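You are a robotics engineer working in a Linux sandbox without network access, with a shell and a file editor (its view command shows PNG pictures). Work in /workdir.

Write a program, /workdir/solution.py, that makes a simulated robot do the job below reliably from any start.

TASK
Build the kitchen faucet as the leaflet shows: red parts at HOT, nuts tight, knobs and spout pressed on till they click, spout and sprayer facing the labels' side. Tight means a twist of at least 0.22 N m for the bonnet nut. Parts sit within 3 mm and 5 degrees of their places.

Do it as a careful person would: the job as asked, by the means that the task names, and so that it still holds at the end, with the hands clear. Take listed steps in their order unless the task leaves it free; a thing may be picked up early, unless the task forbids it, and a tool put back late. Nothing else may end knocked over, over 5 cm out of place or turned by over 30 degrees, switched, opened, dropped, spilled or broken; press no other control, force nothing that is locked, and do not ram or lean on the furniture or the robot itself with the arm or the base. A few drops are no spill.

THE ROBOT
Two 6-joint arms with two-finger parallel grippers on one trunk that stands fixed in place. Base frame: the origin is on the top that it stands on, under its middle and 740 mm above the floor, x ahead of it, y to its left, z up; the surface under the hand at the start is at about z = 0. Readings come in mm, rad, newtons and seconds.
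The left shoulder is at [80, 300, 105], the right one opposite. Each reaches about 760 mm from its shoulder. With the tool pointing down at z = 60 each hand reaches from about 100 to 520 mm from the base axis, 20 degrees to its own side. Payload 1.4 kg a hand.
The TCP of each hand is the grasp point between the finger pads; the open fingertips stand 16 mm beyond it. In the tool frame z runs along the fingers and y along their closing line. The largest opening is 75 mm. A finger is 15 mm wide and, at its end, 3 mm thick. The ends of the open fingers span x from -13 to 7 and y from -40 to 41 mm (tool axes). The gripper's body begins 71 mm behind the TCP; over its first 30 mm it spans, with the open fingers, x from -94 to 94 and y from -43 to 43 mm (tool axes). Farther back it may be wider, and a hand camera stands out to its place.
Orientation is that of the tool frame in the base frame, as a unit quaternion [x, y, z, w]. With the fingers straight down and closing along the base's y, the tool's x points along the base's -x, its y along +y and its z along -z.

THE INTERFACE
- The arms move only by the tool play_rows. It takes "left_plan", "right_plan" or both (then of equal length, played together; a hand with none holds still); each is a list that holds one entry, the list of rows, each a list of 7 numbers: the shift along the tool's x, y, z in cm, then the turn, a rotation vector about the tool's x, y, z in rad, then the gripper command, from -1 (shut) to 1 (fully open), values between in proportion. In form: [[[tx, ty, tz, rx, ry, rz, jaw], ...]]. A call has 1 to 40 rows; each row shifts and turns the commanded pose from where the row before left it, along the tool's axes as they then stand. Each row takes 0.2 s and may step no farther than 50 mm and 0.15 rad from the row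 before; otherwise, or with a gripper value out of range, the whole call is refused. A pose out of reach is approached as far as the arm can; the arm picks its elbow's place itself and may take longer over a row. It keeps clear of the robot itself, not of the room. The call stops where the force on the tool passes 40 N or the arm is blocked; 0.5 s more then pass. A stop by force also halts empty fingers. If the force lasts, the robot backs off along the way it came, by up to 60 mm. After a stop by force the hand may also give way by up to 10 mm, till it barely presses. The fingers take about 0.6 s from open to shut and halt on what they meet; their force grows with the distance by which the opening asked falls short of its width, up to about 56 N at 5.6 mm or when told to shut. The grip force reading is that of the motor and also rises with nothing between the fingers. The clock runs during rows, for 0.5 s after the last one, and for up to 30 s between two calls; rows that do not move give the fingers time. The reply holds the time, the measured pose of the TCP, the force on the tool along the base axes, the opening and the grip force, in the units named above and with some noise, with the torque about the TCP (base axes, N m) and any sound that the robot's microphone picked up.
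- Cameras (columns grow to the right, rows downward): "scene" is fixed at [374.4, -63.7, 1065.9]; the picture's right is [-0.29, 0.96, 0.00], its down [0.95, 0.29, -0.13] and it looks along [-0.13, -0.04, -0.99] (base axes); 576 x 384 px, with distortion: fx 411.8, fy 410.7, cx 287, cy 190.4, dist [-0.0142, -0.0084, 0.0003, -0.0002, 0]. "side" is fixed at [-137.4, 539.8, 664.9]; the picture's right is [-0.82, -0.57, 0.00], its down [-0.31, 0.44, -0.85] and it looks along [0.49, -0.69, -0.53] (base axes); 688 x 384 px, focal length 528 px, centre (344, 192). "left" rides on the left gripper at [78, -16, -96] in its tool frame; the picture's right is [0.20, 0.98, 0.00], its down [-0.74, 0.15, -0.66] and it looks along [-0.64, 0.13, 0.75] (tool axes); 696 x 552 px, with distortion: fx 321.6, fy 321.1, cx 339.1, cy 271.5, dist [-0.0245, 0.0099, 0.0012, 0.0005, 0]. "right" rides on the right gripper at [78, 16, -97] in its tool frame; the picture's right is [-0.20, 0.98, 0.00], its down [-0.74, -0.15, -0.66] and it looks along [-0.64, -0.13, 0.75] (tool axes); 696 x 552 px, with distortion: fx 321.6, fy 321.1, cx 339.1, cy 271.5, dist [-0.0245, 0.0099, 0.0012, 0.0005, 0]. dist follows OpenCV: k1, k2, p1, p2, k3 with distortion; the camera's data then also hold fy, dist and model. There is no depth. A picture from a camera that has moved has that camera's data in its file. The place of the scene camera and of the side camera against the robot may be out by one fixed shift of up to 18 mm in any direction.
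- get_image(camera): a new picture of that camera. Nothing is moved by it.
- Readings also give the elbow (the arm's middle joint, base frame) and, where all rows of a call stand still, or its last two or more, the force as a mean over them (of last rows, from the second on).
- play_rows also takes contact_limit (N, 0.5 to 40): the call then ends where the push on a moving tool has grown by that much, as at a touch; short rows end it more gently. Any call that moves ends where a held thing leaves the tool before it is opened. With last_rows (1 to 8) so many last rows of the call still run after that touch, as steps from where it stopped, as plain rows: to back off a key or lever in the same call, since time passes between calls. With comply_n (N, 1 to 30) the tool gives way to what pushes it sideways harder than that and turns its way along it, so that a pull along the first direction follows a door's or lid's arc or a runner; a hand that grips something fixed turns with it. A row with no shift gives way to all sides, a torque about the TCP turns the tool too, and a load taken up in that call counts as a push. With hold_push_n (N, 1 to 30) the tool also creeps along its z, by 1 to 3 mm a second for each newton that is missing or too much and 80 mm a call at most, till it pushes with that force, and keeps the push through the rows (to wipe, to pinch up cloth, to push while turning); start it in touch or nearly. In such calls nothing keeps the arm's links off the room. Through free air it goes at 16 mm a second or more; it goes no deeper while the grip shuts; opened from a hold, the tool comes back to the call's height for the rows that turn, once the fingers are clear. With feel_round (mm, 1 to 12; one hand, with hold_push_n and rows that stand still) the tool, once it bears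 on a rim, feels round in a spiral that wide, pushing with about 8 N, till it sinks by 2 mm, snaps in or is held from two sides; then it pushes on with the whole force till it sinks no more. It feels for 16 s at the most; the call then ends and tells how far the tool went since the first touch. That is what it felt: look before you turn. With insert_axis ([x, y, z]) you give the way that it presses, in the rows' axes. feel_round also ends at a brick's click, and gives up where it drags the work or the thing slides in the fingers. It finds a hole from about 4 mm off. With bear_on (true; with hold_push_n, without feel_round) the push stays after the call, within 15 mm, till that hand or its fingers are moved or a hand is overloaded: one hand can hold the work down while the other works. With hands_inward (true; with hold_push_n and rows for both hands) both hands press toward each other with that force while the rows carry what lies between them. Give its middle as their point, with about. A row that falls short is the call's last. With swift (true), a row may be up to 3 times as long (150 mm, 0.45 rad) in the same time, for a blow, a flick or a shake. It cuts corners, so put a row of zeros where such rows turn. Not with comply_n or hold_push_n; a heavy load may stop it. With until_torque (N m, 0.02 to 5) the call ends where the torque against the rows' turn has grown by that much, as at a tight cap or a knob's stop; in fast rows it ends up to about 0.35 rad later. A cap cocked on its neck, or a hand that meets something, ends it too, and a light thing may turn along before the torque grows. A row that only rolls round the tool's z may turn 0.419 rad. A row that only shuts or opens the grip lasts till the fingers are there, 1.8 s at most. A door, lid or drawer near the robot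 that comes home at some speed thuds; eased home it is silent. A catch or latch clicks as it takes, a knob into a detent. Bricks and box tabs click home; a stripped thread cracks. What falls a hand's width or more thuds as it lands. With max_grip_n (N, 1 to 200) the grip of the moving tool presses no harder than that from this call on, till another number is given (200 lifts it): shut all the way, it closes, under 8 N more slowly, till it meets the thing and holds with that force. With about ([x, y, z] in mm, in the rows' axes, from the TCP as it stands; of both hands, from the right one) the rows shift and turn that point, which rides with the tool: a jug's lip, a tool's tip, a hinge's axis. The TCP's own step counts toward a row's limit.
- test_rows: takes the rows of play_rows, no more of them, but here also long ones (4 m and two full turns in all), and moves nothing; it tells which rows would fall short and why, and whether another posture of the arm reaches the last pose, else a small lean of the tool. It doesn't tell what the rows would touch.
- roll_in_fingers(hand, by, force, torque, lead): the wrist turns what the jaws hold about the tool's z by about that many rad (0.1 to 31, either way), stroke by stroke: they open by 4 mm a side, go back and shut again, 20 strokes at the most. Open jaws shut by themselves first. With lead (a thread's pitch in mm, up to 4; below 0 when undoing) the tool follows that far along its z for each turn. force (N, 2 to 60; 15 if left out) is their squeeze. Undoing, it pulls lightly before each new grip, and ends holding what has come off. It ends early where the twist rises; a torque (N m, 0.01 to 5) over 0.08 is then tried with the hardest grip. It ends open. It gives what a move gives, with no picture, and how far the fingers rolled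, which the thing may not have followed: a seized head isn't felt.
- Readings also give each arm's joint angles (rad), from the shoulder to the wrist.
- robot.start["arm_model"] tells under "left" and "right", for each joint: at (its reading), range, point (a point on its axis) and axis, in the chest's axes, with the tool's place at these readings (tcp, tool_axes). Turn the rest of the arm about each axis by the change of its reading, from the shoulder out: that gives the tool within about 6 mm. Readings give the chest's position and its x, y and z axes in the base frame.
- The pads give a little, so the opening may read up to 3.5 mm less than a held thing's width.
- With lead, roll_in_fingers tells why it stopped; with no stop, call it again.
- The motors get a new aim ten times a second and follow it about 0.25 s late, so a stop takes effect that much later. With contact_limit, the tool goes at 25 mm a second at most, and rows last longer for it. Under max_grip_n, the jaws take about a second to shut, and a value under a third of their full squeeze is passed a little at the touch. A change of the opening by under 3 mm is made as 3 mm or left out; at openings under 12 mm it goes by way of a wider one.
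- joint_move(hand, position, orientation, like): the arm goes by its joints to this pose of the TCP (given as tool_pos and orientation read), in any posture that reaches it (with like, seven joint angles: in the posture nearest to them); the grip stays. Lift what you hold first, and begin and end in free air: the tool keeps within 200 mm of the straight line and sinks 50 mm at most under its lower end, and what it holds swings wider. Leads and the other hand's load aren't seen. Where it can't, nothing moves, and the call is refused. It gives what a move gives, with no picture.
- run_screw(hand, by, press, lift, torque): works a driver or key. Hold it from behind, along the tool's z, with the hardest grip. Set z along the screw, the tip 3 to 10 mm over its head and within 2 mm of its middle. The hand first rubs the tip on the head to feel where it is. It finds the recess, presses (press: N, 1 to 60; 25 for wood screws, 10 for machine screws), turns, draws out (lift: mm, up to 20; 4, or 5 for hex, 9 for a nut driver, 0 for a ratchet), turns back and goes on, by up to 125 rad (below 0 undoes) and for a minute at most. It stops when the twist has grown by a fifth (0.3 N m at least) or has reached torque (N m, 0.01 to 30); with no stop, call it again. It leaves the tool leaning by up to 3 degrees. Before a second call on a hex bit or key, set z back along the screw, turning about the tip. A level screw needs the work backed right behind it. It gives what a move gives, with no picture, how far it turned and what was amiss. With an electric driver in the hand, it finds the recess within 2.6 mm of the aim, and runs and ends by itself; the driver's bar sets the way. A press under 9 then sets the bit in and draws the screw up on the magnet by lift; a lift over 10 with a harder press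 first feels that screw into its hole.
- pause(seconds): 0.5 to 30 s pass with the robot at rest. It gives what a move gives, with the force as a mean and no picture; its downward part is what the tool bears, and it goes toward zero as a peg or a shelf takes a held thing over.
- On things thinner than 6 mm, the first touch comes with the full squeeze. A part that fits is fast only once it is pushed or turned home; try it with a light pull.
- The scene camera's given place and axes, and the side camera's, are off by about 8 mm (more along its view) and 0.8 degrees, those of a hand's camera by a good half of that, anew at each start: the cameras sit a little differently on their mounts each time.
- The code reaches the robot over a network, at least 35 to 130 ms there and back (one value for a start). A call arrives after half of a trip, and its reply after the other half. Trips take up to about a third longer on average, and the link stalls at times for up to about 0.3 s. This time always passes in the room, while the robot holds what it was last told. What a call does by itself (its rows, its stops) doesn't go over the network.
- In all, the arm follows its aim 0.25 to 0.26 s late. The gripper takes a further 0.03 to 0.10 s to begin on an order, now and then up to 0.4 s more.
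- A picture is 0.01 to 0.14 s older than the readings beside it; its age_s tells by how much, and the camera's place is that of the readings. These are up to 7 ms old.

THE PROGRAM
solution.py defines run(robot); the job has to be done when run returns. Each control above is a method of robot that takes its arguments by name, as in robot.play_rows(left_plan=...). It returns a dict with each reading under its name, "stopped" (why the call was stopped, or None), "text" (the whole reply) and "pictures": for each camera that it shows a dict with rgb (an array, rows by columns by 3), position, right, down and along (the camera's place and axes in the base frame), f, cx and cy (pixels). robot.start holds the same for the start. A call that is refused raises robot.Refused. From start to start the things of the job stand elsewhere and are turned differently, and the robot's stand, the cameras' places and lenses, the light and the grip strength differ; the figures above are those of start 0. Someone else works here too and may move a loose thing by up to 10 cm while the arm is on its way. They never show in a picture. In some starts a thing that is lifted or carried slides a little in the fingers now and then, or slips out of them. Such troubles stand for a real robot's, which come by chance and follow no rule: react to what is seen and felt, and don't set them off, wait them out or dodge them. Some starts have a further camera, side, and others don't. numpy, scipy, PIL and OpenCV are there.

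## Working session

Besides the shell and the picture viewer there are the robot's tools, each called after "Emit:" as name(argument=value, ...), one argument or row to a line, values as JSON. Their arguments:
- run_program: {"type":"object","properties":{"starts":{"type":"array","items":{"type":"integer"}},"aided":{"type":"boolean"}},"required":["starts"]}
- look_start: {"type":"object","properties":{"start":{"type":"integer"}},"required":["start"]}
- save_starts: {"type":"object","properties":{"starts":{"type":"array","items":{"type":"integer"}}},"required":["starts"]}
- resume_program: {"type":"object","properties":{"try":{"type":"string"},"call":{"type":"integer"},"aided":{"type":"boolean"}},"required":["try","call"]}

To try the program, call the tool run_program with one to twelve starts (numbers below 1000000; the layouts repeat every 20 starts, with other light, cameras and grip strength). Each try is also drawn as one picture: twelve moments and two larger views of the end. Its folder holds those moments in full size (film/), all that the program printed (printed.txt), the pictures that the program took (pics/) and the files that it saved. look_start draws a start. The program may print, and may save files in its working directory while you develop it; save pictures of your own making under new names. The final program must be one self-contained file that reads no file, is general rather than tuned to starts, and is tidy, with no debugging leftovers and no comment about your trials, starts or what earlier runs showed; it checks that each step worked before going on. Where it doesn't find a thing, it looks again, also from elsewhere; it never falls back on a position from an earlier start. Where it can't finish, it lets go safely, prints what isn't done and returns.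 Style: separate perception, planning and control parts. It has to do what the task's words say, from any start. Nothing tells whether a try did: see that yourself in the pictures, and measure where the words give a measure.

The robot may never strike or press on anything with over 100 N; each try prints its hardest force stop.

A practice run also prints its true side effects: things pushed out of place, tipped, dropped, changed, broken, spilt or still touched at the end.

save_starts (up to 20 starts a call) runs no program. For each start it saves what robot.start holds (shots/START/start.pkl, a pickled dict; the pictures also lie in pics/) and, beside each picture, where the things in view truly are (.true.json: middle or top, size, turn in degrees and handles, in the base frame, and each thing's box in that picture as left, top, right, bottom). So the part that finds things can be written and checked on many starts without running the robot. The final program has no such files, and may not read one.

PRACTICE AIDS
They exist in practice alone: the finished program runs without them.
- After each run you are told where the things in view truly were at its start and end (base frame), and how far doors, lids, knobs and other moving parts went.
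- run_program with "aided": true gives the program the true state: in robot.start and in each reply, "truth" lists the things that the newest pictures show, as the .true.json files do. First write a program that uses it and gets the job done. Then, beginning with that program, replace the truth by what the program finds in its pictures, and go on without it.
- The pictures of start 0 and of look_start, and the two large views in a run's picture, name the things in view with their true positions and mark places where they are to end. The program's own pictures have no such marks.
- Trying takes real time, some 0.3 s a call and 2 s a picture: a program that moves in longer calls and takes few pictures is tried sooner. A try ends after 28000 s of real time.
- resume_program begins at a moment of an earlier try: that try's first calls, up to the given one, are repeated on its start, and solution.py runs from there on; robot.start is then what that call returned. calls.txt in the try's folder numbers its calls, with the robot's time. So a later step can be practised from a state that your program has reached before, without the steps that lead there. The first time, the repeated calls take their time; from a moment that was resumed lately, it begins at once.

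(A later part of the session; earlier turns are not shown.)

```bash
cd /workdir && cat src/22_arm_model.py src/30_view.py src/32_belief.py
```

```text
# ======================================================================================
# The robot's arms and grippers
# ======================================================================================

HANDS = ("left", "right")
OTHER = dict(zip(HANDS, HANDS[::-1]))
SIDE = {"left": 1.0, "right": -1.0}
SHOULDER = {hand: np.array([60.0, 300.0 * SIDE[hand], 105.0]) for hand in HANDS}
FULL_GAP = 75.0
UPPER_ARM, FOREARM, FOREARM_BEND = 264.0, np.hypot(245.0, 60.0), np.arctan2(60.0, 245.0)
WRIST_LINK, WRIST_IN_TOOL = 74.0, np.array([-44.0, 0.0, -166.3])
GRIPPER_MIDDLE = np.array([-44.0, 0.0, -110.0])
JOINT_LOW = np.array([-2.58, -1.536, 0.035, -1.536, 0.035, -2.059])
JOINT_HIGH = np.array([2.58, 2.059, 3.054, 1.536, 3.107, 2.059])
LINK_PLACES = [(0, 0.45), (0, 0.6), (0, 0.8), (1, 0), (2, 0), (2, 0.2), (2, 0.4), (2, 0.6), (2, 0.8), (3, 0), (3, 0.5)]
STIFFNESS = np.array([80.0, 80.0, 80.0, 10.0, 10.0, 10.0])
FINGER_TIP = np.array([6.0, 0.0, 15.7])
POINTING_DOWN = np.diag([-1.0, 1.0, -1.0])


def aim(yaw, pitch=0.0):
    """The tool's rotation with the fingers down, leaning by pitch toward the heading yaw, closing level."""
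    return turn((0, 0, yaw)) @ turn((0, -pitch, 0)) @ POINTING_DOWN


def about_axis(axis, angles):
    out = np.zeros(np.shape(angles) + (3, 3))
    i, j = (axis + 1) % 3, (axis + 2) % 3
    out[..., axis, axis] = 1
    out[..., i, i] = out[..., j, j] = np.cos(angles)
    out[..., j, i], out[..., i, j] = np.sin(angles), -np.sin(angles)
    return out


def links(hand, joints):
    """Shoulder, elbow, the forearm's bend and the two wrist points, and the tool's pose, for one or many postures."""
    swing, shoulder, elbow, pitch, yaw, roll = np.moveaxis(joints, -1, 0)
    lean = np.pi - shoulder - elbow - pitch
    outward = np.stack([np.cos(swing), np.sin(swing), 0 * swing], -1)
    points = [SHOULDER[hand] + 20 * outward]
    for length, angle in ((UPPER_ARM, shoulder), (60.0, shoulder + elbow - np.pi / 2), (245.0, shoulder + elbow),
                          (WRIST_LINK, np.pi - lean)):
        points.append(points[-1] + length * (np.sin(angle)[..., None] * outward + np.cos(angle)[..., None] * UP))
    tool = np.zeros(np.shape(swing) + (4, 4))
    tool[..., :3, :3] = (about_axis(2, swing) @ about_axis(1, -lean) @ about_axis(0, np.pi / 2 - yaw)
                         @ POINTING_DOWN @ about_axis(2, roll))
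    tool[..., :3, 3], tool[..., 3, 3] = points[-1] - tool[..., :3, :3] @ WRIST_IN_TOOL, 1
    return np.stack(points, -2), tool


def tool_pose(hand, joints):
    return links(hand, joints)[1]


def joints_for(hand, tool):
    """The joint angles, elbow up, for one or many poses of the tool; not a number where out of reach."""
    wrist = tool[..., :3, 3] + tool[..., :3, :3] @ WRIST_IN_TOOL - SHOULDER[hand]
    swing = np.arctan2(wrist[..., 1], wrist[..., 0])
    local = about_axis(2, -swing) @ tool[..., :3, :3]
    x, z = local[..., 0], local[..., 2]
    lean = np.arctan2(z[..., 0], -z[..., 2])
    out = np.hypot(wrist[..., 0], wrist[..., 1]) - 20 - WRIST_LINK * np.sin(lean)
    up = wrist[..., 2] + WRIST_LINK * np.cos(lean)
    span = np.hypot(out, up)
    cosine = (UPPER_ARM ** 2 + span ** 2 - FOREARM ** 2) / (2 * UPPER_ARM * span)
    shoulder = np.arctan2(out, up) - np.arccos(np.where(np.abs(cosine) <= 1, cosine, np.nan))
    forearm = np.arctan2(out - UPPER_ARM * np.sin(shoulder), up - UPPER_ARM * np.cos(shoulder)) % (2 * np.pi) + FOREARM_BEND
    rest = -np.stack([np.cos(lean), 0 * lean, np.sin(lean)], -1)
    roll = np.arctan2(np.sum(np.cross(rest, x) * z, -1), np.sum(rest * x, -1))
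    return np.stack([swing, shoulder, forearm - shoulder, np.pi - forearm - lean,
                     np.arccos(np.clip(z[..., 1], -1, 1)), roll], -1)


def joint_room(joints):
    """How far the nearest joint is from its end."""
    return np.nan_to_num(np.minimum(joints - JOINT_LOW, JOINT_HIGH - joints).min(-1), nan=-1.0)


def levers(hand, joints):
    """How strongly the gripper's weight turns each joint, 1 being a lever of 300 mm."""
    return give(hand, joints, -UP, GRIPPER_MIDDLE) * STIFFNESS / 0.3


def give(hand, joints, force, point):
    """How far past one or many postures the joints must be sent to press with a force at a point of the tool."""
    tools = tool_pose(hand, joints[..., None, :] + np.vstack([np.zeros(6), 1e-3 * np.eye(6)]))
    work = np.sum((np.sum(tools[..., :3, :3] * point, -1) + tools[..., :3, 3]) * force, -1)
    return (work[..., 1:] - work[..., :1]) / STIFFNESS


def mirrored(hand, points):
    """Points of the right gripper, placed on the given one; the left is its mirror image."""
    return np.asarray(points, float) * [1, -SIDE[hand], 1]


def camera_mount(hand):
    """Where the hand's camera is meant to sit on the tool."""
    axes = mirrored(hand, [(-0.203, 0.979, 0), (-0.739, -0.1535, -0.656), (-0.642, -0.133, 0.755)])
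    u, _, v = np.linalg.svd(axes.T * [-SIDE[hand], 1, 1])
    return pose(mirrored(hand, (78, 17, -96)), u @ v)


CAMERA_MOUNT = {hand: camera_mount(hand) for hand in HANDS}


def finger_edges(hand, gap):
    """The fingers' straight edges that the hand's own camera sees against the background."""
    lines = [[(6, gap / 2 + 24.9, -61.8), (-45, gap / 2 + 24.9, -61.8)]]
    for side in (-1, 1):
        pad = [(6, 0, 15.7), (-7.8, 0, 15.1), (-39, 0, -29.1)]
        back = [(6, 2.3, 15.7), (6, 7.3, -12.1), (6, 22, -46.7)]
        for corners in (pad, back):
            corners = (np.array(corners) + [0, gap / 2, 0]) * [1, side, 1]
            lines += zip(corners, corners[1:])
    ends = mirrored(hand, lines)
    return stacked(along(0.85 * a + 0.15 * b, 0.15 * a + 0.85 * b, 2.0) for a, b in ends)


def gripper_pieces(hand, gap):
    """The corners of the convex pieces of a gripper, in the tool's frame."""
    levels = [(15.7, -7.8, 2.3), (-12.1, -27, 7.3), (-34, -43, 17), (-47, -60, 22), (-61, -96, 25), (-68, -96, 25)]
    pieces = [[(x, side * (gap / 2 + y), z) for z, back, thickness in pair for x in (6, back) for y in (0, thickness)]
              for side in (-1, 1) for pair in zip(levels, levels[1:])]
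    for xs, ys, zs in (((6, -30), (-gap / 2, 30 - gap / 2), (-61, -70)), ((-2, -92), (-46, 46), (-66, -88)),
                       ((-10, -100), (-32, 32), (-88, -118))):
        pieces.append([(x, y, z) for x in xs for y in ys for z in zs])
    return [mirrored(hand, piece) for piece in pieces]


@functools.cache
def gripper_balls(hand, gap):
    """Balls (x, y, z, radius) that together fill the gripper, its camera and the wrist, in the tool's frame."""
    balls = []
    for z, back, thickness in ((14.5, -7.8, 2.4), (8, -12, 3.6), (0, -18, 5), (-12, -27, 7.3), (-23, -35, 12),
                               (-34, -43, 17), (-47, -60, 22), (-60, -96, 25)):
        radius = thickness / 2
        for x in np.linspace(6 - radius, back + radius, int((6 - back) / max(thickness, 6)) + 2):
            balls += [(x, side * (gap / 2 + radius), z, radius) for side in (-1, 1)]
    balls += [(x, y, -77, 14) for x in np.linspace(-8, -82, 5) for y in np.linspace(-33, 33, 4)]
    balls += [(x, 0, z, 33) for x, z in ((-30, -105), (-70, -105), (-44, -135), (-44, -166), (-44, -195))]
    balls += [(*point, 9) for point in along((-10, 0, -128), (78, 17, -108), 16)[0]] + [(83, 18, -102, 21)]
    balls = np.array(balls, float)
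    return mirrored(hand, balls[:, :3]), balls[:, 3]


def link_balls(hand, joints):
    """Balls along the arm, from above the shoulder to the wrist: their centres and radii."""
    points = links(hand, joints)[0]
    centres = [(1 - share) * points[..., k, :] + share * points[..., k + 1, :] for k, share in LINK_PLACES]
    return np.stack(centres, -2), np.full(len(LINK_PLACES), 36.0)


def arm_balls(hand, joints, tool, gap):
    """The balls of the arm and then those of its gripper."""
    (on_links, thick), (on_tool, thin) = link_balls(hand, joints), gripper_balls(hand, round(gap))
    return np.concatenate([on_links, carry(tool, on_tool)], -2), np.r_[thick, thin]


def stand(mast_margin, column_margin):
    """The mast and the arms' columns."""
    return Shape(Lathe([(0, 0), (50 + mast_margin, 0), (50 + mast_margin, 35), (35 + mast_margin, 40),
                        (33 + mast_margin, 100), (0, 100)], None),
                 Tube(np.linspace((0, 0, 90), (-150, 0, 570), 7), 18 + mast_margin, None),
                 *[Lathe([(0, 0), (37 + column_margin, 0), (37 + column_margin, 135), (0, 135)], None,
                         shift(*SHOULDER[hand][:2])) for hand in HANDS],
                 *[Slab((24, 96), SHOULDER[hand][1] + np.array([-100, 100]), (0, 4), None) for hand in HANDS])


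STAND, KEEP_OUT = stand(0, 0), stand(6, 24)

# ======================================================================================
# Perception: pictures and the fitting of outlines
# ======================================================================================

CONTRAST = np.array([[0.33, 0.34, 0.33], [1.1, -1.1, 0.0], [0.45, 0.45, -0.9]], np.float32)


def stated_pose(picture):
    u, _, v = np.linalg.svd(np.array([picture["right"], picture["down"], picture["along"]], float).T)
    return pose(picture["position"], u @ v)


def ramp(values, start, end):
    return np.clip((values - start) / (end - start), 0, 1)


def tints(rgb):
    """For each pixel the logarithms of red over green, of green over blue, and of green."""
    red, green, blue = np.moveaxis(np.log(cv2.GaussianBlur(rgb, (0, 0), 0.7) + 8), -1, 0)
    return np.stack([red - green, green - blue, green], -1)


def colour_maps(tint, glare):
    """How much each pixel looks like each of the kit's colours, from its tint relative to the table's."""
    u, v, light = np.moveaxis(tint, -1, 0)
    red, blue = ramp(u - np.maximum(v, 0), 0.2, 0.45), ramp(-u - v, 0.55, 0.85)
    brass, grey = ramp(v - np.maximum(u - 0.2, 0), 0.2, 0.42), ramp(-u - v, 0.1, 0.22) * (1 - blue)
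    table = ramp(np.hypot(u, v), 0.1, 0.05) * ramp(light, -1.5, -1.1)
    table = np.maximum(table, 0.5 * glare * (1 - brass) * (1 - red) * (1 - blue))
    return {"red": red, "blue": blue, "brass": brass, "chrome": grey, "white": grey * ramp(light, -0.9, -0.4),
            "black": ramp(-u - v, 0.1, 0.22) * ramp(light, -0.3, -0.7),
            "wood": ramp(np.hypot(u - 0.14, v - 0.14), 0.14, 0.07),
            "stone": ramp(u - v, 0.03, 0.09) * (1 - red) * (1 - blue) * (1 - grey),
            "table": table, "bare": cv2.erode(table, np.ones((3, 3)))}


class View:
    """One picture, with the arm's posture and the pose of its camera."""

    def __init__(self, picture, posture, camera):
        self.posture, self.camera = posture, camera
        self.rgb = cv2.GaussianBlur(picture["rgb"].astype(np.float32), (0, 0), 0.6)
        self.size = np.array(self.rgb.shape[1::-1])
        self.clear = np.pad(np.ones(self.size[::-1] - 8, np.uint8), 4)
        self.colours, self.blurred = {}, {}
        self.focal = np.array([picture["f"], picture.get("fy", picture["f"])], float)
        self.centre = np.array([picture["cx"], picture["cy"]], float)
        self.distortion = np.array(picture.get("dist", np.zeros(5)), float)

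    def pixels(self, local):
        """Where points given in the camera's frame show in the picture."""
        xy = np.clip(local[..., :2] / np.maximum(local[..., 2:], 5.0), -2, 2)
        x, y = xy[..., 0], xy[..., 1]
        k1, k2, p1, p2, _ = self.distortion
        r2 = x * x + y * y
        gain = 1 + r2 * (k1 + k2 * r2)
        bent = np.stack([x * gain + 2 * p1 * x * y + p2 * (r2 + 2 * x * x),
                         y * gain + 2 * p2 * x * y + p1 * (r2 + 2 * y * y)], -1)
        return bent * self.focal + self.centre

    def project(self, points):
        return self.pixels(carry(inverse(self.camera), points))

    def cover(self, mask, corners, margin):
        """Clears in a mask what lies behind the convex body with these corners."""
        local = carry(inverse(self.camera), corners)
        local = local[local[:, 2] > 5]
        if len(local) > 2:
            hull = cv2.convexHull(np.round(self.pixels(local)).astype(np.int32))
            cv2.fillConvexPoly(mask, hull, 0)
            cv2.polylines(mask, [hull], True, 0, 2 * margin)

    def shows(self, pixels):
        return sample(self.clear, pixels) > 0

    def likeness(self, colour, pixels, blur):
        key = colour, max(1, round(blur / 2))
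        if key not in self.blurred:
            self.blurred[key] = cv2.GaussianBlur(self.colours[colour], (0, 0), key[1])
        return np.where(self.shows(pixels), sample(self.blurred[key], pixels), 0.3)

    def normals(self, local, directions):
        step = unit(self.pixels(local + 0.2 * directions) - self.pixels(local))
        return np.stack([-step[..., 1], step[..., 0]], -1)

    def edges(self, pixels, normals, window):
        """For each pixel the likeliest edge along its normal: the offset to it and its contrast."""
        steps = np.arange(-window - 1.5, window + 1.51, 0.5)
        sideways = normals[:, None, None, ::-1] * [1, -1] * np.array([-1.0, 0.0, 1.0])[:, None]
        places = pixels[:, None, None] + steps[:, None, None] * normals[:, None, None] + sideways
        profile = sample(self.rgb, places).mean(2) @ CONTRAST.T
        slope = np.linalg.norm(profile[:, 2:] - profile[:, :-2], axis=2)
        level = profile[:, :, 0].mean(1, keepdims=True) + 15
        left, middle, right = slope[:, :-2], slope[:, 1:-1], slope[:, 2:]
        peak = (middle > left) & (middle >= right)
        merit = peak * np.sqrt(middle) * np.exp(-0.5 * (steps[2:-2] / window) ** 2 * 2)
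        at = np.arange(len(pixels)), merit.argmax(1)
        bend = np.minimum(left[at] - 2 * middle[at] + right[at], -1e-6)
        offset = steps[2:-2][at[1]] + 0.25 * np.clip((left[at] - right[at]) / bend, -1, 1)
        return offset, peak[at] * middle[at] / level[:, 0]

    def contrast(self, pixels, normals, reach):
        """How strongly the picture changes across each pixel's normal, from 0 to 1."""
        a = sample(self.rgb, pixels + reach * normals) @ CONTRAST.T
        b = sample(self.rgb, pixels - reach * normals) @ CONTRAST.T
        change = np.linalg.norm(a - b, axis=-1) / (0.5 * (a[..., 0] + b[..., 0]) + 15)
        return np.where(self.shows(pixels), change / (change + 0.15), 0.25)


class Outline:
    """The edges that a thing shows in a view, and how they move with a filter's unknowns."""

    def __init__(self, view, points, directions, to_camera, unknowns, columns, share=1.0):
        self.view, self.points, self.directions, self.to_camera, self.share = view, points, directions, to_camera, share
        self.gains, frame = np.zeros((6, len(unknowns))), to_camera(unknowns)
        for column in columns:
            step = 1e-4 * (np.arange(len(unknowns)) == column)
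            self.gains[:, column] = difference(to_camera(unknowns + step), frame) / 1e-4

    def place(self, unknowns, points=None):
        """The points' pixels, and how these move with a nudge of the thing in the camera's frame."""
        frame = self.to_camera(unknowns)
        local = carry(frame, self.points if points is None else points)
        depth = np.maximum(local[:, 2], 5.0)[:, None, None]
        slopes = np.concatenate([np.broadcast_to(np.eye(2), (len(local), 2, 2)), -local[:, :2, None] / depth], 2)
        slopes = slopes * self.view.focal[:, None] / depth
        return self.view.pixels(local), np.concatenate([slopes, np.cross((local - frame[:3, 3])[:, None], slopes)], 2)

    def normals(self, unknowns):
        frame = self.to_camera(unknowns)
        return self.view.normals(carry(frame, self.points), self.directions @ frame[:3, :3].T)

    def match(self, unknowns, window):
        """For each point: how far its edge lies off, how a nudge changes that, and how far to trust it."""
        (pixels, slopes), normals = self.place(unknowns), self.normals(unknowns)
        offsets, contrast = self.view.edges(pixels, normals, window)
        trust = contrast ** 2 / (contrast ** 2 + 0.04 ** 2) * self.view.shows(pixels)
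        return offsets, np.einsum("ni,nij->nj", normals, slopes), trust

    def likeness(self, unknowns, spots):
        """How well the picture's colours agree with the thing's coloured spots."""
        shares = [self.view.likeness(colour, self.place(unknowns, points)[0], 1).mean() for colour, points in spots.items()]
        return np.exp(np.mean(np.log(np.add(shares, 0.01)))) if shares else 0.8

    def support(self, unknowns):
        """The share of the points that have an edge right where they show."""
        offsets, _, trust = self.match(unknowns, 2)
        return np.sum(trust * (np.abs(offsets) < 0.9)) / max(self.view.shows(self.place(unknowns)[0]).sum(), 8)


class Belief:
    """A Kalman filter over named groups of unknowns."""
    PIXEL_NOISE = 1.5

    def __init__(self):
        self.slots, self.mean, self.covariance = {}, np.zeros(0), np.zeros((0, 0))

    def restart(self, key, spread, mean=0.0):
        if key not in self.slots:
            self.slots[key] = slice(len(self.mean), len(self.mean) + len(spread))
            self.mean, self.covariance = np.pad(self.mean, (0, len(spread))), np.pad(self.covariance, (0, len(spread)))
        self.loosen(key, spread, keep=0.0)
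        self.mean[self.slots[key]] = mean

    def loosen(self, key, spread, keep=1.0):
        """Keeps a share of a group's values and adds doubt to them."""
        slot, keep = self.slots[key], np.broadcast_to(keep, np.shape(spread))
        self.mean[slot] *= keep
        self.covariance[slot] *= keep[:, None]
        self.covariance[:, slot] *= keep
        self.covariance[slot, slot] += np.diag(np.square(spread))

    def columns(self, keys):
        return [k for key in keys for k in range(len(self.mean))[self.slots[key]]]

    def learn(self, predict, observed, noise):
        """Takes in that a function of the unknowns was observed to have these values."""
        expected = predict(self.mean)
        slopes = np.array([predict(self.mean + step) - expected for step in 1e-4 * np.eye(len(self.mean))]).T / 1e-4
        cross = self.covariance @ slopes.T
        gain = cross @ np.linalg.inv(slopes @ cross + np.diag(np.broadcast_to(noise, expected.shape) ** 2))
        self.mean, self.covariance = self.mean + gain @ (observed - expected), self.covariance - gain @ cross.T

    def fit(self, outlines, windows, start=None):
        """The mean and covariance that the outlines' edges lead to; nothing is changed yet."""
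        gains = np.vstack([outline.gains for outline in outlines])
        cross = self.covariance @ gains.T
        spread, unknowns = gains @ cross, self.mean if start is None else start
        for window in windows:
            matches = [outline.match(unknowns, window) for outline in outlines]
            offsets, trust = (np.concatenate([match[k] for match in matches]) for k in (0, 2))
            slopes = block_diag(*[match[1] for match in matches])
            wanted = offsets + slopes @ gains @ (unknowns - self.mean)
            for scale in np.maximum(window * np.array([0.6, 0.4, 0.3, 0.2, 0.2]), 0.5):
                misses = wanted - slopes @ (gains @ (unknowns - self.mean))
                weighted = slopes.T * trust / (1 + (misses / scale) ** 2) ** 2 / self.PIXEL_NOISE ** 2
                told = weighted @ slopes
                share = np.linalg.inv(np.eye(len(told)) + told @ spread)
                unknowns = self.mean + cross @ share @ weighted @ wanted
        covariance = self.covariance - cross @ share @ told @ cross.T
        return unknowns, (covariance + covariance.T) / 2

    def guesses(self, outline, spots, count):
        """Searches the range of doubt, coarse to fine, for where the outline and its coloured spots fit best."""
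        cross = self.covariance @ outline.gains.T
        sizes, axes = np.linalg.eigh(outline.gains @ cross)
        sizes = np.maximum(sizes, 1e-12)
        few = np.linspace(0, len(outline.points) - 1, min(len(outline.points), 120)).astype(int)
        pixels, slopes = (a[few] for a in outline.place(self.mean))
        normals, root = outline.normals(self.mean)[few], axes * np.sqrt(sizes)
        _, reach, modes = np.linalg.svd(slopes.reshape(-1, 6) @ root / np.sqrt(len(few)), full_matrices=False)
        nudges = root @ modes.T
        spots = {colour: outline.place(self.mean, points) for colour, points in spots.items()}

        def merits(cells, step):
            total = outline.view.contrast(pixels + np.einsum("nij,cj->cni", slopes @ nudges, cells), normals, step).mean(1)
            for colour, (places, moves) in spots.items():
                places = places + np.einsum("nij,cj->cni", moves @ nudges, cells)
                total += outline.view.likeness(colour, places, step).mean(1) / len(spots)
            return total - 0.004 * np.sum(cells ** 2, 1)

        step = 1.5
        while np.prod(2 * np.floor(3.2 * reach / step) + 1) > 6000:
            step *= 1.25
        cells = lattice([np.arange(-n, n + 1) for n in np.floor(3.2 * reach / step)]) * step / reach
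        cells = cells[np.linalg.norm(cells, axis=1) < 4]
        while True:
            cells = spread_out(cells, merits(cells, step), step / reach, 3 * count)
            if step < 2:
                break
            step /= 2
            around = lattice([(-1, 0, 1) if 2.5 * r > step else (0,) for r in reach]) * step / reach
            cells = (cells[:, None] + around[np.count_nonzero(around, axis=1) <= 3]).reshape(-1, 6)
        return [self.mean + cross @ (axes / sizes) @ axes.T @ nudges @ cell for cell in cells[:count]]


def spread_out(cells, merits, apart, count):
    """The best cells, none of them a close neighbour of a better one."""
    chosen, merits = [], merits.copy()
    while len(chosen) < count and np.isfinite(merits.max()):
        chosen.append(cells[merits.argmax()])
        merits[np.all(np.abs(cells - chosen[-1]) < np.multiply(1.01, apart), 1)] = -np.inf
    return np.array(chosen)
```

```bash
cd /workdir && cat src/34_world.py src/36_find.py
```

```text
# ======================================================================================
# Perception: where the hands, the cameras and the things truly are
# ======================================================================================

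def doubt(across, up, lean, yaw):
    """The spreads of a pose: sideways and upward in mm, lean and yaw in degrees."""
    return np.array([across, across, up, lean * DEG, lean * DEG, yaw * DEG])


def read_joints(reply, hand):
    """The joint readings, with the left arm's mirrored back, and refined by the finer reading of the tool's place."""
    joints = np.array(reply[hand + "_joint angles"], float)[[0, 1, 3, 4, 5, 6]]
    if hand == "left":
        joints = joints * [-1, 1, 1, 1, -1, -1] + [0, 0, 0, 0, np.pi, 0]
    places = tool_pose(hand, joints + np.vstack([np.zeros(6), 1e-4 * np.eye(6)]))[:, :3, 3]
    slopes = (places[1:] - places[0]) / 1e-4
    return joints + slopes @ np.linalg.solve(slopes.T @ slopes + 1e4 * np.eye(3), reply[hand + "_tool_pos"] - places[0])


class Posture:
    """One or many sets of an arm's joint readings."""

    def __init__(self, hand, joints):
        self.hand, self.joints, self.levers = hand, joints, levers(hand, joints)


class Thing:
    """A rigid thing. Its anchor is its pose on its parent: the base (None), a hand, or another thing."""

    def __init__(self, name, shape, symmetry=2 * np.pi):
        self.name, self.shape, self.symmetry, self.parent, self.anchor = name, shape, symmetry, None, None
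        self.spots = {colour: scattered(shape.skin(3.0, colour), 150) for colour in shape.colours if colour != "chrome"}
        self.points = scattered(shape.skin(3.0), int(min(40 + shape.radius, 200)))


Fit = namedtuple("Fit", "support likeness share")


class World:
    """The best knowledge of every pose, with the errors of the arms' readings and of the cameras' places."""
    OFFSETS, SAG = np.array([0.6, 0.7, 1.1, 1.8, 1.5, 3.0]) * DEG, np.array([0, 1, 1, 1, 1, 0]) * 0.5 * DEG
    PLAY = np.array([0.14, 0.06, 0.06, 0.09, 0.1, 0.1]) * DEG
    TINT_BINS = np.arange(0.04, 0.3, 0.01), np.arange(0.14, 0.38, 0.01)

    def __init__(self, start):
        self.belief, self.things, self.clutter = Belief(), [], None
        self.postures, self.gaps, self.looked_from, self.stated, self.table_tints = {}, {}, {}, {}, {}
        self.read(start)
        for hand in HANDS:
            self.belief.restart((hand, "joints"), np.r_[self.OFFSETS, self.SAG / 2 + 1e-6], np.r_[np.zeros(6), self.SAG])
            self.belief.restart((hand, "base"), doubt(15, 8, 0.35, 0.01), [0, 0, 0, 0, -0.75 * DEG, 0])
            self.belief.restart((hand, "play"), self.PLAY)
            self.belief.restart((hand, "camera"), doubt(5, 5, 0.35, 0.35))
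            self.stated[hand] = inverse(tool_pose(hand, self.joints(hand))) @ stated_pose(start["pictures"][hand])
            self.looked_from[hand], self.table_tints[hand] = self.postures[hand], 0
        for hand in HANDS:
            self.belief.learn(lambda x: self.frame(hand, x)[:3, 3], start[hand + "_tool_pos"], 2.0)

    def read(self, reply):
        for hand in HANDS:
            self.postures[hand], self.gaps[hand] = Posture(hand, read_joints(reply, hand)), reply[hand + "_finger_gap"]

    def joints(self, hand):
        return self.postures[hand].joints

    def group(self, key, unknowns=None):
        return (self.belief.mean if unknowns is None else unknowns)[self.belief.slots[key]]

    def play_kept(self, posture):
        """The share of each joint's play, as last seen, that still holds in this posture."""
        moved = posture.joints - self.looked_from[posture.hand].joints
        return np.exp(-(moved / 0.005) ** 2 - np.linalg.norm(moved, axis=-1, keepdims=True) / 0.4)

    def joint_errors(self, posture, unknowns=None):
        errors, play = self.group((posture.hand, "joints"), unknowns), self.group((posture.hand, "play"), unknowns)
        return errors[:6] + errors[6:] * posture.levers + self.play_kept(posture) * play

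    def footing(self, hand, unknowns=None):
        """How the whole arm is displaced from where its readings have it."""
        return nudged(pose(SHOULDER[hand]), self.group((hand, "base"), unknowns)) @ pose(-SHOULDER[hand])

    def tool(self, posture, unknowns=None):
        """The tool's true pose at one or many sets of readings."""
        joints = posture.joints + self.joint_errors(posture, unknowns)
        return self.footing(posture.hand, unknowns) @ tool_pose(posture.hand, joints)

    def readings_for(self, hand, tool):
        """The joint readings at one or many true poses of the tool."""
        joints = joints_for(hand, inverse(self.footing(hand)) @ tool)
        return joints - self.joint_errors(Posture(hand, joints - self.joint_errors(Posture(hand, joints))))

    def frame(self, of, unknowns=None):
        """The true pose of a hand's tool or of a thing."""
        if of in HANDS:
            return self.tool(self.postures[of], unknowns)
        return np.eye(4) if of is None else self.frame(of.parent, unknowns) @ self.seat(of, unknowns)

    def seat(self, thing, unknowns=None):
        """The thing's pose on its parent."""
        return nudged(thing.anchor, self.group(thing, unknowns))

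    def mount(self, hand, unknowns=None):
        return nudged(CAMERA_MOUNT[hand], self.group((hand, "camera"), unknowns))

    def camera(self, posture, unknowns=None):
        return self.tool(posture, unknowns) @ self.mount(posture.hand, unknowns)

    def keys(self, of):
        if of in HANDS:
            return [(of, "base"), (of, "joints"), (of, "play")]
        return [of] + self.keys(of.parent) if of else []

    def put(self, thing, frame, spread, parent=None):
        """Starts afresh with a thing at a pose on a parent."""
        thing.parent, thing.anchor = parent, frame
        self.belief.restart(thing, spread)
        if thing not in self.things:
            self.things.append(thing)

    def state(self):
        return self.belief.mean.copy(), self.belief.covariance.copy(), dict(self.looked_from)

    def restore(self, state):
        self.belief.mean, self.belief.covariance, self.looked_from = (part.copy() for part in state)

    def forget(self, thing):
        self.things = [other for other in self.things if thing not in self.keys(other)]

    def held_by(self, hand):
        return next((thing for thing in self.things if thing.parent == hand), None)

    def view(self, hand, picture):
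        """Makes a view of a new picture, with the robot's own gripper masked and its colours sorted."""
        self.postures[hand] = Posture(hand, joints_for(hand, stated_pose(picture) @ inverse(self.stated[hand])))
        view = View(picture, self.postures[hand], self.camera(self.postures[hand]))
        for piece in gripper_pieces(hand, self.gaps[hand]):
            view.cover(view.clear, carry(self.frame(hand), piece), 3)
        for other in HANDS:
            centres, radii = link_balls(other, self.joints(other))
            if other != hand:
                centres, radii = arm_balls(other, self.joints(other), self.frame(other), self.gaps[other])
            for centre, radius in zip(centres[radii > 10], radii[radii > 10]):
                view.cover(view.clear, centre + (radius + 10) * BALL, 1)
        tint = tints(view.rgb)
        view.colours = colour_maps(tint - self.table_tint(view, tint).astype(np.float32), ramp(view.rgb.max(2), 235, 250))
        return view

    def table_tint(self, view, tint):
        """The commonest wood-like tint on the table, over all of this camera's pictures."""
        local = carry(inverse(view.camera), lattice([np.arange(40.0, 560, 8), np.arange(-600.0, 400, 8), [0.0]]))
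        pixels = view.pixels(local[local[:, 2] > 50])
        found = sample(tint, pixels[view.shows(pixels)])
        counts = np.histogram2d(found[:, 0], found[:, 1], self.TINT_BINS)[0]
        self.table_tints[view.posture.hand] += ndimage.gaussian_filter(counts, 1.5)
        peak = np.unravel_index(self.table_tints[view.posture.hand].argmax(), counts.shape)
        hue = np.array([bins[k] + 0.005 for bins, k in zip(self.TINT_BINS, peak)])
        wood = found[np.linalg.norm(found[:, :2] - hue, axis=1) < 0.05]
        return np.r_[hue, np.median(wood[:, 2]) if len(wood) > 40 else np.median(tint[..., 2]) + 0.2]

    def unexplained(self, view):
        """A mask of the view's pixels that show neither the robot nor a known thing."""
        mask = view.clear.copy()
        for shape, frame in [(STAND, np.eye(4))] + [(thing.shape, self.frame(thing)) for thing in self.things]:
            for piece in shape.pieces:
                view.cover(mask, carry(frame, piece), 2)
        return mask

    def attend(self, view):
        """Turns to a view: the joints' play there is only partly what it was in the view before."""
        hand = view.posture.hand
        if self.looked_from[hand] is not view.posture:
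            kept = self.play_kept(view.posture)
            self.belief.loosen((hand, "play"), self.PLAY * np.sqrt(1.02 - kept ** 2), kept)
            self.belief.loosen((hand, "joints"), np.r_[self.OFFSETS, self.SAG] * 0.01)
            self.looked_from[hand] = view.posture

    def visible(self, view, thing, points, unknowns):
        """Which of the thing's points nothing else hides."""
        camera = self.camera(view.posture, unknowns)
        places = carry(self.frame(thing, unknowns), points)
        local = carry(inverse(camera), places)
        keep = (local[:, 2] > 20) & view.shows(view.pixels(local))
        for other in self.things:
            if other is not thing and keep.any():
                inward = inverse(self.frame(other, unknowns))
                keep[keep] = ~other.shape.hides(carry(inward, places[keep]), carry(inward, camera[:3, 3]), 0.8)
        return keep

    def sight(self, view, thing):
        """The share of a thing that a view should show."""
        return self.visible(view, thing, thing.points[:30], self.belief.mean).mean()

    def outline(self, view, thing, unknowns):
        def to_camera(x):
            return inverse(self.camera(view.posture, x)) @ self.frame(thing, x)

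        hand, eye = view.posture.hand, inverse(to_camera(unknowns))[:3, 3]
        spacing = max(1.2, 3 * np.linalg.norm(eye - thing.shape.middle) / view.focal[0])
        points, directions = thing.shape.edges(eye, spacing)
        keep = self.visible(view, thing, points, unknowns)
        if keep.sum() < 12:
            return None
        keys = {(hand, "camera")} | set(self.keys(hand)) ^ set(self.keys(thing))
        return Outline(view, points[keep], directions[keep], to_camera, unknowns, self.belief.columns(keys), keep.mean())

    def spots(self, view, thing, unknowns):
        """Points of each colour that show on the thing."""
        eye, found = carry(inverse(self.frame(thing, unknowns)), self.camera(view.posture, unknowns)[:3, 3]), {}
        for colour, points in thing.spots.items():
            points = points[thing.shape.distance(points + 3 * unit(eye - points)) > 1.2]
            points = points[~thing.shape.hides(points, eye)]
            points = points[self.visible(view, thing, points, unknowns)]
            if len(points) > 3:
                found[colour] = points[::-(-len(points) // 40)]
        return found

    def best_fit(self, outline, spots, tries):
        """Searches the outline's range of doubt and fits it at the likeliest places; gives the best unknowns."""
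        fits = [self.belief.fit([outline], (4, 2.5), guess)[0] for guess in self.belief.guesses(outline, spots, tries)]
        return max(fits, key=lambda x: outline.support(x) + 0.5 * outline.likeness(x, spots))

    def measure(self, view, thing, least=0.45, tries=3):
        """Fits a thing to a view, and learns from that if at least so much of its outline is there."""
        self.attend(view)
        outline = self.outline(view, thing, self.belief.mean)
        if outline is None:
            return Fit(0.0, 0.0, 0.0)
        spots = self.spots(view, thing, self.belief.mean)
        unknowns = self.best_fit(outline, spots, tries)
        outline = self.outline(view, thing, unknowns) or outline
        unknowns, covariance = self.belief.fit([outline], (3, 2), unknowns)
        fit = Fit(outline.support(unknowns), outline.likeness(unknowns, spots), outline.share)
        if fit.support >= least:
            self.belief.mean, self.belief.covariance = unknowns, covariance
        return fit

    def measure_mount(self, hand, pictures):
        """Finds the camera's place on the tool from the open fingers; a mean of pictures blurs their background."""
        blend = dict(pictures[0], rgb=np.mean([picture["rgb"] for picture in pictures], 0))
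        outline = Outline(View(blend, None, np.eye(4)), *finger_edges(hand, FULL_GAP),
                          lambda x: inverse(self.mount(hand, x)), self.belief.mean,
                          self.belief.columns([(hand, "camera")]))
        self.belief.mean, self.belief.covariance = self.belief.fit([outline], (2, 2), self.best_fit(outline, {}, 6))
        return outline.support(self.belief.mean)


# ======================================================================================
# Perception: finding things on the table
# ======================================================================================

@functools.cache
def probes_of(shape, rest):
    """For a shape that lies in a given way: points of each colour seen from above, of the air and table beside it."""
    rest, skin = rest.frame, carry(rest.frame, shape.skin(4.0))
    spacing, low, high = np.clip(shape.radius / 30, 1.0, 3.0), skin.min(0), skin.max(0)
    axes = [np.arange(a - 1, b + 1, spacing) for a, b in zip(low, high)]
    grid = lattice(axes).reshape(-1, len(axes[2]), 3)
    depths = np.array([shape.distance(carry(inverse(rest), grid), 1.0, colour) for colour in shape.colours])
    tops = np.max((depths < 0) * np.arange(1, len(axes[2]) + 1), 2)
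    on_top = (tops == tops.max(0)) & (tops > 0)
    probes = {}
    for colour, depth, columns in zip(shape.colours, depths, on_top):
        if columns.sum() > 0.1 * on_top.sum():
            deep = grid[columns][depth[columns] < 0.6 * max(depth[columns].min(), -5)]
            probes[colour] = scattered(deep[::1 + len(deep) // 2000], 20)
    ground = lattice([np.arange(a - 12, b + 12, 3.0) for a, b in zip(low[:2], high[:2])] + [[0.0]])
    room, nearest = cKDTree(skin[:, :2]).query(ground[:, :2])
    beside = (room > 6) & (room < 10)
    air = scattered(np.c_[ground[beside, :2], skin[nearest[beside], 2]], 24)
    return {**probes, "not " + shape.colours[on_top.sum(1).argmax()]: air, "table": scattered(ground[beside], 24)}


class TopMap:
    """The colours of some views, laid onto level planes over the table. Known things are left out."""
    CELL, CORNER, COUNTS, BORDER = 4.0, np.array([-40.0, -740.0]), (200, 330), 64
    PLACES = (lattice([np.arange(n) for n in COUNTS]) * CELL + CORNER).reshape(*COUNTS, 2)

    def __init__(self, world, views):
        self.views, self.pixels, self.layers = views, {}, {}
        for view in views:
            view.camera = world.camera(view.posture)
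        self.masks = [world.unexplained(view) for view in views]

    def samples(self, colour, height):
        """For each view the likeness to a colour at a plane's cells, and which of them it shows."""
        if height not in self.pixels:
            places = np.dstack([self.PLACES, np.full(self.COUNTS, height)]).astype(np.float32)
            self.pixels[height] = [view.project(places).astype(np.float32) for view in self.views]
        return [(sample(view.colours[colour], pixels), sample(mask, pixels) > 0)
                for view, mask, pixels in zip(self.views, self.masks, self.pixels[height])]

    def layer(self, colour, height):
        key = colour, 12.0 * round(height / 12)
        if key not in self.layers:
            total, count = 0.03, 0.2
            for likeness, shown in self.samples(colour.split()[-1], key[1]):
                total, count = total + shown * (1 - likeness if " " in colour else likeness), count + shown
            self.layers[key] = np.pad((total / count).astype(np.float32), self.BORDER)
        return self.layers[key]

    def agreement(self, probes, rotation):
        """For each cell, how well the colours fit a thing that stands there with this rotation."""
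        total = np.zeros(self.COUNTS, np.float32)
        for colour, points in probes.items():
            points, share = points @ rotation.T, np.zeros(self.COUNTS, np.float32)
            for (i, j), height in zip(np.round(points[:, :2] / self.CELL).astype(int) + self.BORDER, points[:, 2]):
                share += self.layer(colour, height)[i:i + self.COUNTS[0], j:j + self.COUNTS[1]]
            total += np.log(share / len(points) + (0.3 if colour == "table" else 0.03))
        return np.exp(total / len(probes))

    def candidates(self, thing, rest, allowed, count):
        """The likeliest poses of a thing that lies on the table in a given way."""
        probes = probes_of(thing.shape, rest)
        reach = max(np.linalg.norm(points[:, :2], axis=1).max() for points in probes.values())
        period = thing.symmetry if tilt(rest.frame) < 0.1 else 2 * np.pi
        yaws = np.arange(0, period, np.clip(10 / reach, 4 * DEG, 30 * DEG)) if period else [0.0]
        merits = np.array([self.agreement(probes, turn((0, 0, yaw))) for yaw in yaws]) * allowed
        best, found = merits.max(0), []
        for _ in range(count):
            cell = np.unravel_index(best.argmax(), best.shape)
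            frame = shift(*self.PLACES[cell]) @ spin(z=yaws[merits[(slice(None), *cell)].argmax()]) @ rest.frame
            found.append(frame)
            best[np.linalg.norm(self.PLACES - self.PLACES[cell], axis=2) < 24] = 0
        return found


class Clutter:
    """Whatever else is in the way: the space that views show, but never as bare table or as a known thing."""
    LAYER = 12.0
    HEIGHTS = np.arange(LAYER / 2, 330, LAYER)

    def __init__(self, top, world):
        filled = []
        for height in self.HEIGHTS:
            likeness, shown = (np.array(part) for part in zip(*top.samples("bare", height)))
            filled.append(np.any(shown & (likeness < 0.3), 0) & ~np.any(shown & (likeness > 0.7), 0))
        filled = ndimage.grey_closing(ndimage.grey_opening(np.dstack(filled), (3, 3, 1)), (5, 5, 1))
        cells = np.argwhere(filled)
        places = np.c_[TopMap.PLACES[cells[:, 0], cells[:, 1]], self.HEIGHTS[cells[:, 2]]]
        for shape, frame in [(STAND, np.eye(4))] + [(thing.shape, world.frame(thing)) for thing in world.things]:
            filled[tuple(cells[shape.distance(carry(inverse(frame), places), 10) < 10].T)] = False
        filled[..., 2:] = np.logical_and.accumulate(filled[..., 2:], 2)
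        inside = ndimage.distance_transform_edt(ndimage.binary_fill_holes(filled[..., 2]), TopMap.CELL)
        likely = filled & (self.HEIGHTS < 70 + 1.4 * np.maximum(inside[..., None] - 45, 0))
        self.fields = [ndimage.distance_transform_edt(~part, (TopMap.CELL, TopMap.CELL, self.LAYER)).astype(np.float32)
                       for part in (filled, likely)]

    def distances(self, points):
        """The distances from all that may be filled, and from what likely is: wide things alone are taken as tall."""
        index = (points - np.r_[TopMap.CORNER, self.HEIGHTS[0]]) / [TopMap.CELL, TopMap.CELL, self.LAYER]
        return [ndimage.map_coordinates(field, np.moveaxis(index, -1, 0), order=1, mode="nearest") - TopMap.CELL / 2
                for field in self.fields]


class Trial:
    """A guess at a thing's pose, and what has come of fitting it to views."""

    def __init__(self, world, thing, frame, spread, parent, views):
        self.world, self.thing, self.frame, self.fits = world, thing, frame, []
        world.put(thing, frame, spread, parent)
        middle = carry(world.frame(thing), thing.shape.middle)
        worth = [world.sight(view, thing) ** 2 / np.linalg.norm(view.camera[:3, 3] - middle) for view in views]
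        self.views = [views[k] for k in np.argsort(worth)[::-1] if worth[k] > 0]
        self.state = world.state()

    def adopt(self):
        self.thing.anchor = self.frame
        self.world.restore(self.state)

    def advance(self, tries):
        if len(self.fits) < len(self.views):
            self.adopt()
            self.fits.append(self.world.measure(self.views[len(self.fits)], self.thing, 0.3, tries))
            self.state = self.world.state()

    def merit(self):
        weights = np.array([fit.share ** 2 for fit in self.fits])
        return (weights @ [fit.support * np.sqrt(fit.likeness) for fit in self.fits] + 0.04) / (weights.sum() + 0.2)


def locate(world, thing, frames, spread, views, least, parent=None):
    """Puts a thing at whichever pose fits the views best, dropping the worse ones view by view. Gives its merit."""
    world.put(thing, np.eye(4), spread, parent)
    before, trials = world.state(), []
    for frame in frames:
        trials.append(Trial(world, thing, frame, spread, parent, views))
    for keep, tries in ((len(trials), 2), (len(trials) // 3 + 2, 2), (3, 2), (2, 2)):
        trials = trials[:keep]
        for trial in trials:
            trial.advance(tries)
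        trials.sort(key=Trial.merit, reverse=True)
    if trials and trials[0].merit() >= least:
        trials[0].adopt()
        return trials[0].merit()
    world.restore(before)
    world.forget(thing)
    return 0.0


class Finder:
    """Finds the kit's things in the views of a survey."""
    LEAST = 0.33

    def __init__(self, world, kit):
        self.world, self.kit = world, kit
        reach = np.min([np.linalg.norm(TopMap.PLACES - SHOULDER[hand][:2], axis=2) for hand in HANDS], 0)
        self.allowed = (reach < 680) & (TopMap.PLACES[..., 0] > -10)

    def holes(self):
        """The poses of a thing that stands in a free hole of the holder."""
        if self.kit.holder not in self.world.things:
            return []
        taken = [self.world.frame(thing)[:2, 3] for thing in self.world.things if thing is not self.kit.holder]
        frames = [self.world.frame(self.kit.holder) @ shift(y=y, z=HOLDER_FLOOR) for y in (-HOLDER_HOLE, HOLDER_HOLE)]
        return [frame for frame in frames if all(np.linalg.norm(frame[:2, 3] - place) > 25 for place in taken)]

    def find(self, thing, views, last=()):
        """Looks for a thing where its colours show, where it may stand in the holder, and where it last was."""
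        kit, spread = self.kit, doubt(6, 0.05, 0.05, 5)
        frames = [] if thing is kit.spout else TopMap(self.world, views).candidates(thing, UPRIGHT, self.allowed, 5)
        if thing is kit.body:
            frames = frames[:3] + [frame @ shift(y=2 * BODY.middle[1]) @ spin(z=np.pi) for frame in frames[:2]]
            spread = doubt(15, 0.05, 0.05, 4)
        elif thing in (kit.spout, kit.sprayer):
            frames = [frame @ spin(z=yaw) for frame in frames + self.holes() for yaw in YAWS[::6]]
            spread = doubt(5, 1, 0.5, 8) if thing is kit.spout else doubt(5, 0.5, 0.05, 25)
        elif thing in kit.cartridges:
            spread = doubt(6, 0.05, 0.05, 30)
        return locate(self.world, thing, frames + list(last), spread, views, self.LEAST)

    def take_stock(self, views):
        """Finds the body, once, and anew all that lies loose; then maps what else is in the way."""
        world, kit = self.world, self.kit
        order = [kit.body, kit.holder, kit.spout, kit.plate, *kit.knobs, kit.sprayer, *kit.cartridges, *kit.nuts, kit.ring]
        last = {thing: [world.frame(thing)] for thing in order[1:] if thing in world.things and thing.parent is None}
        for thing in last:
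            world.forget(thing)
        for view in views if kit.body in world.things else ():
            world.measure(view, kit.body)
        for thing in order:
            if thing not in world.things:
                self.find(thing, views, last.get(thing, ()))
        world.clutter = Clutter(TopMap(world, views), world)
```

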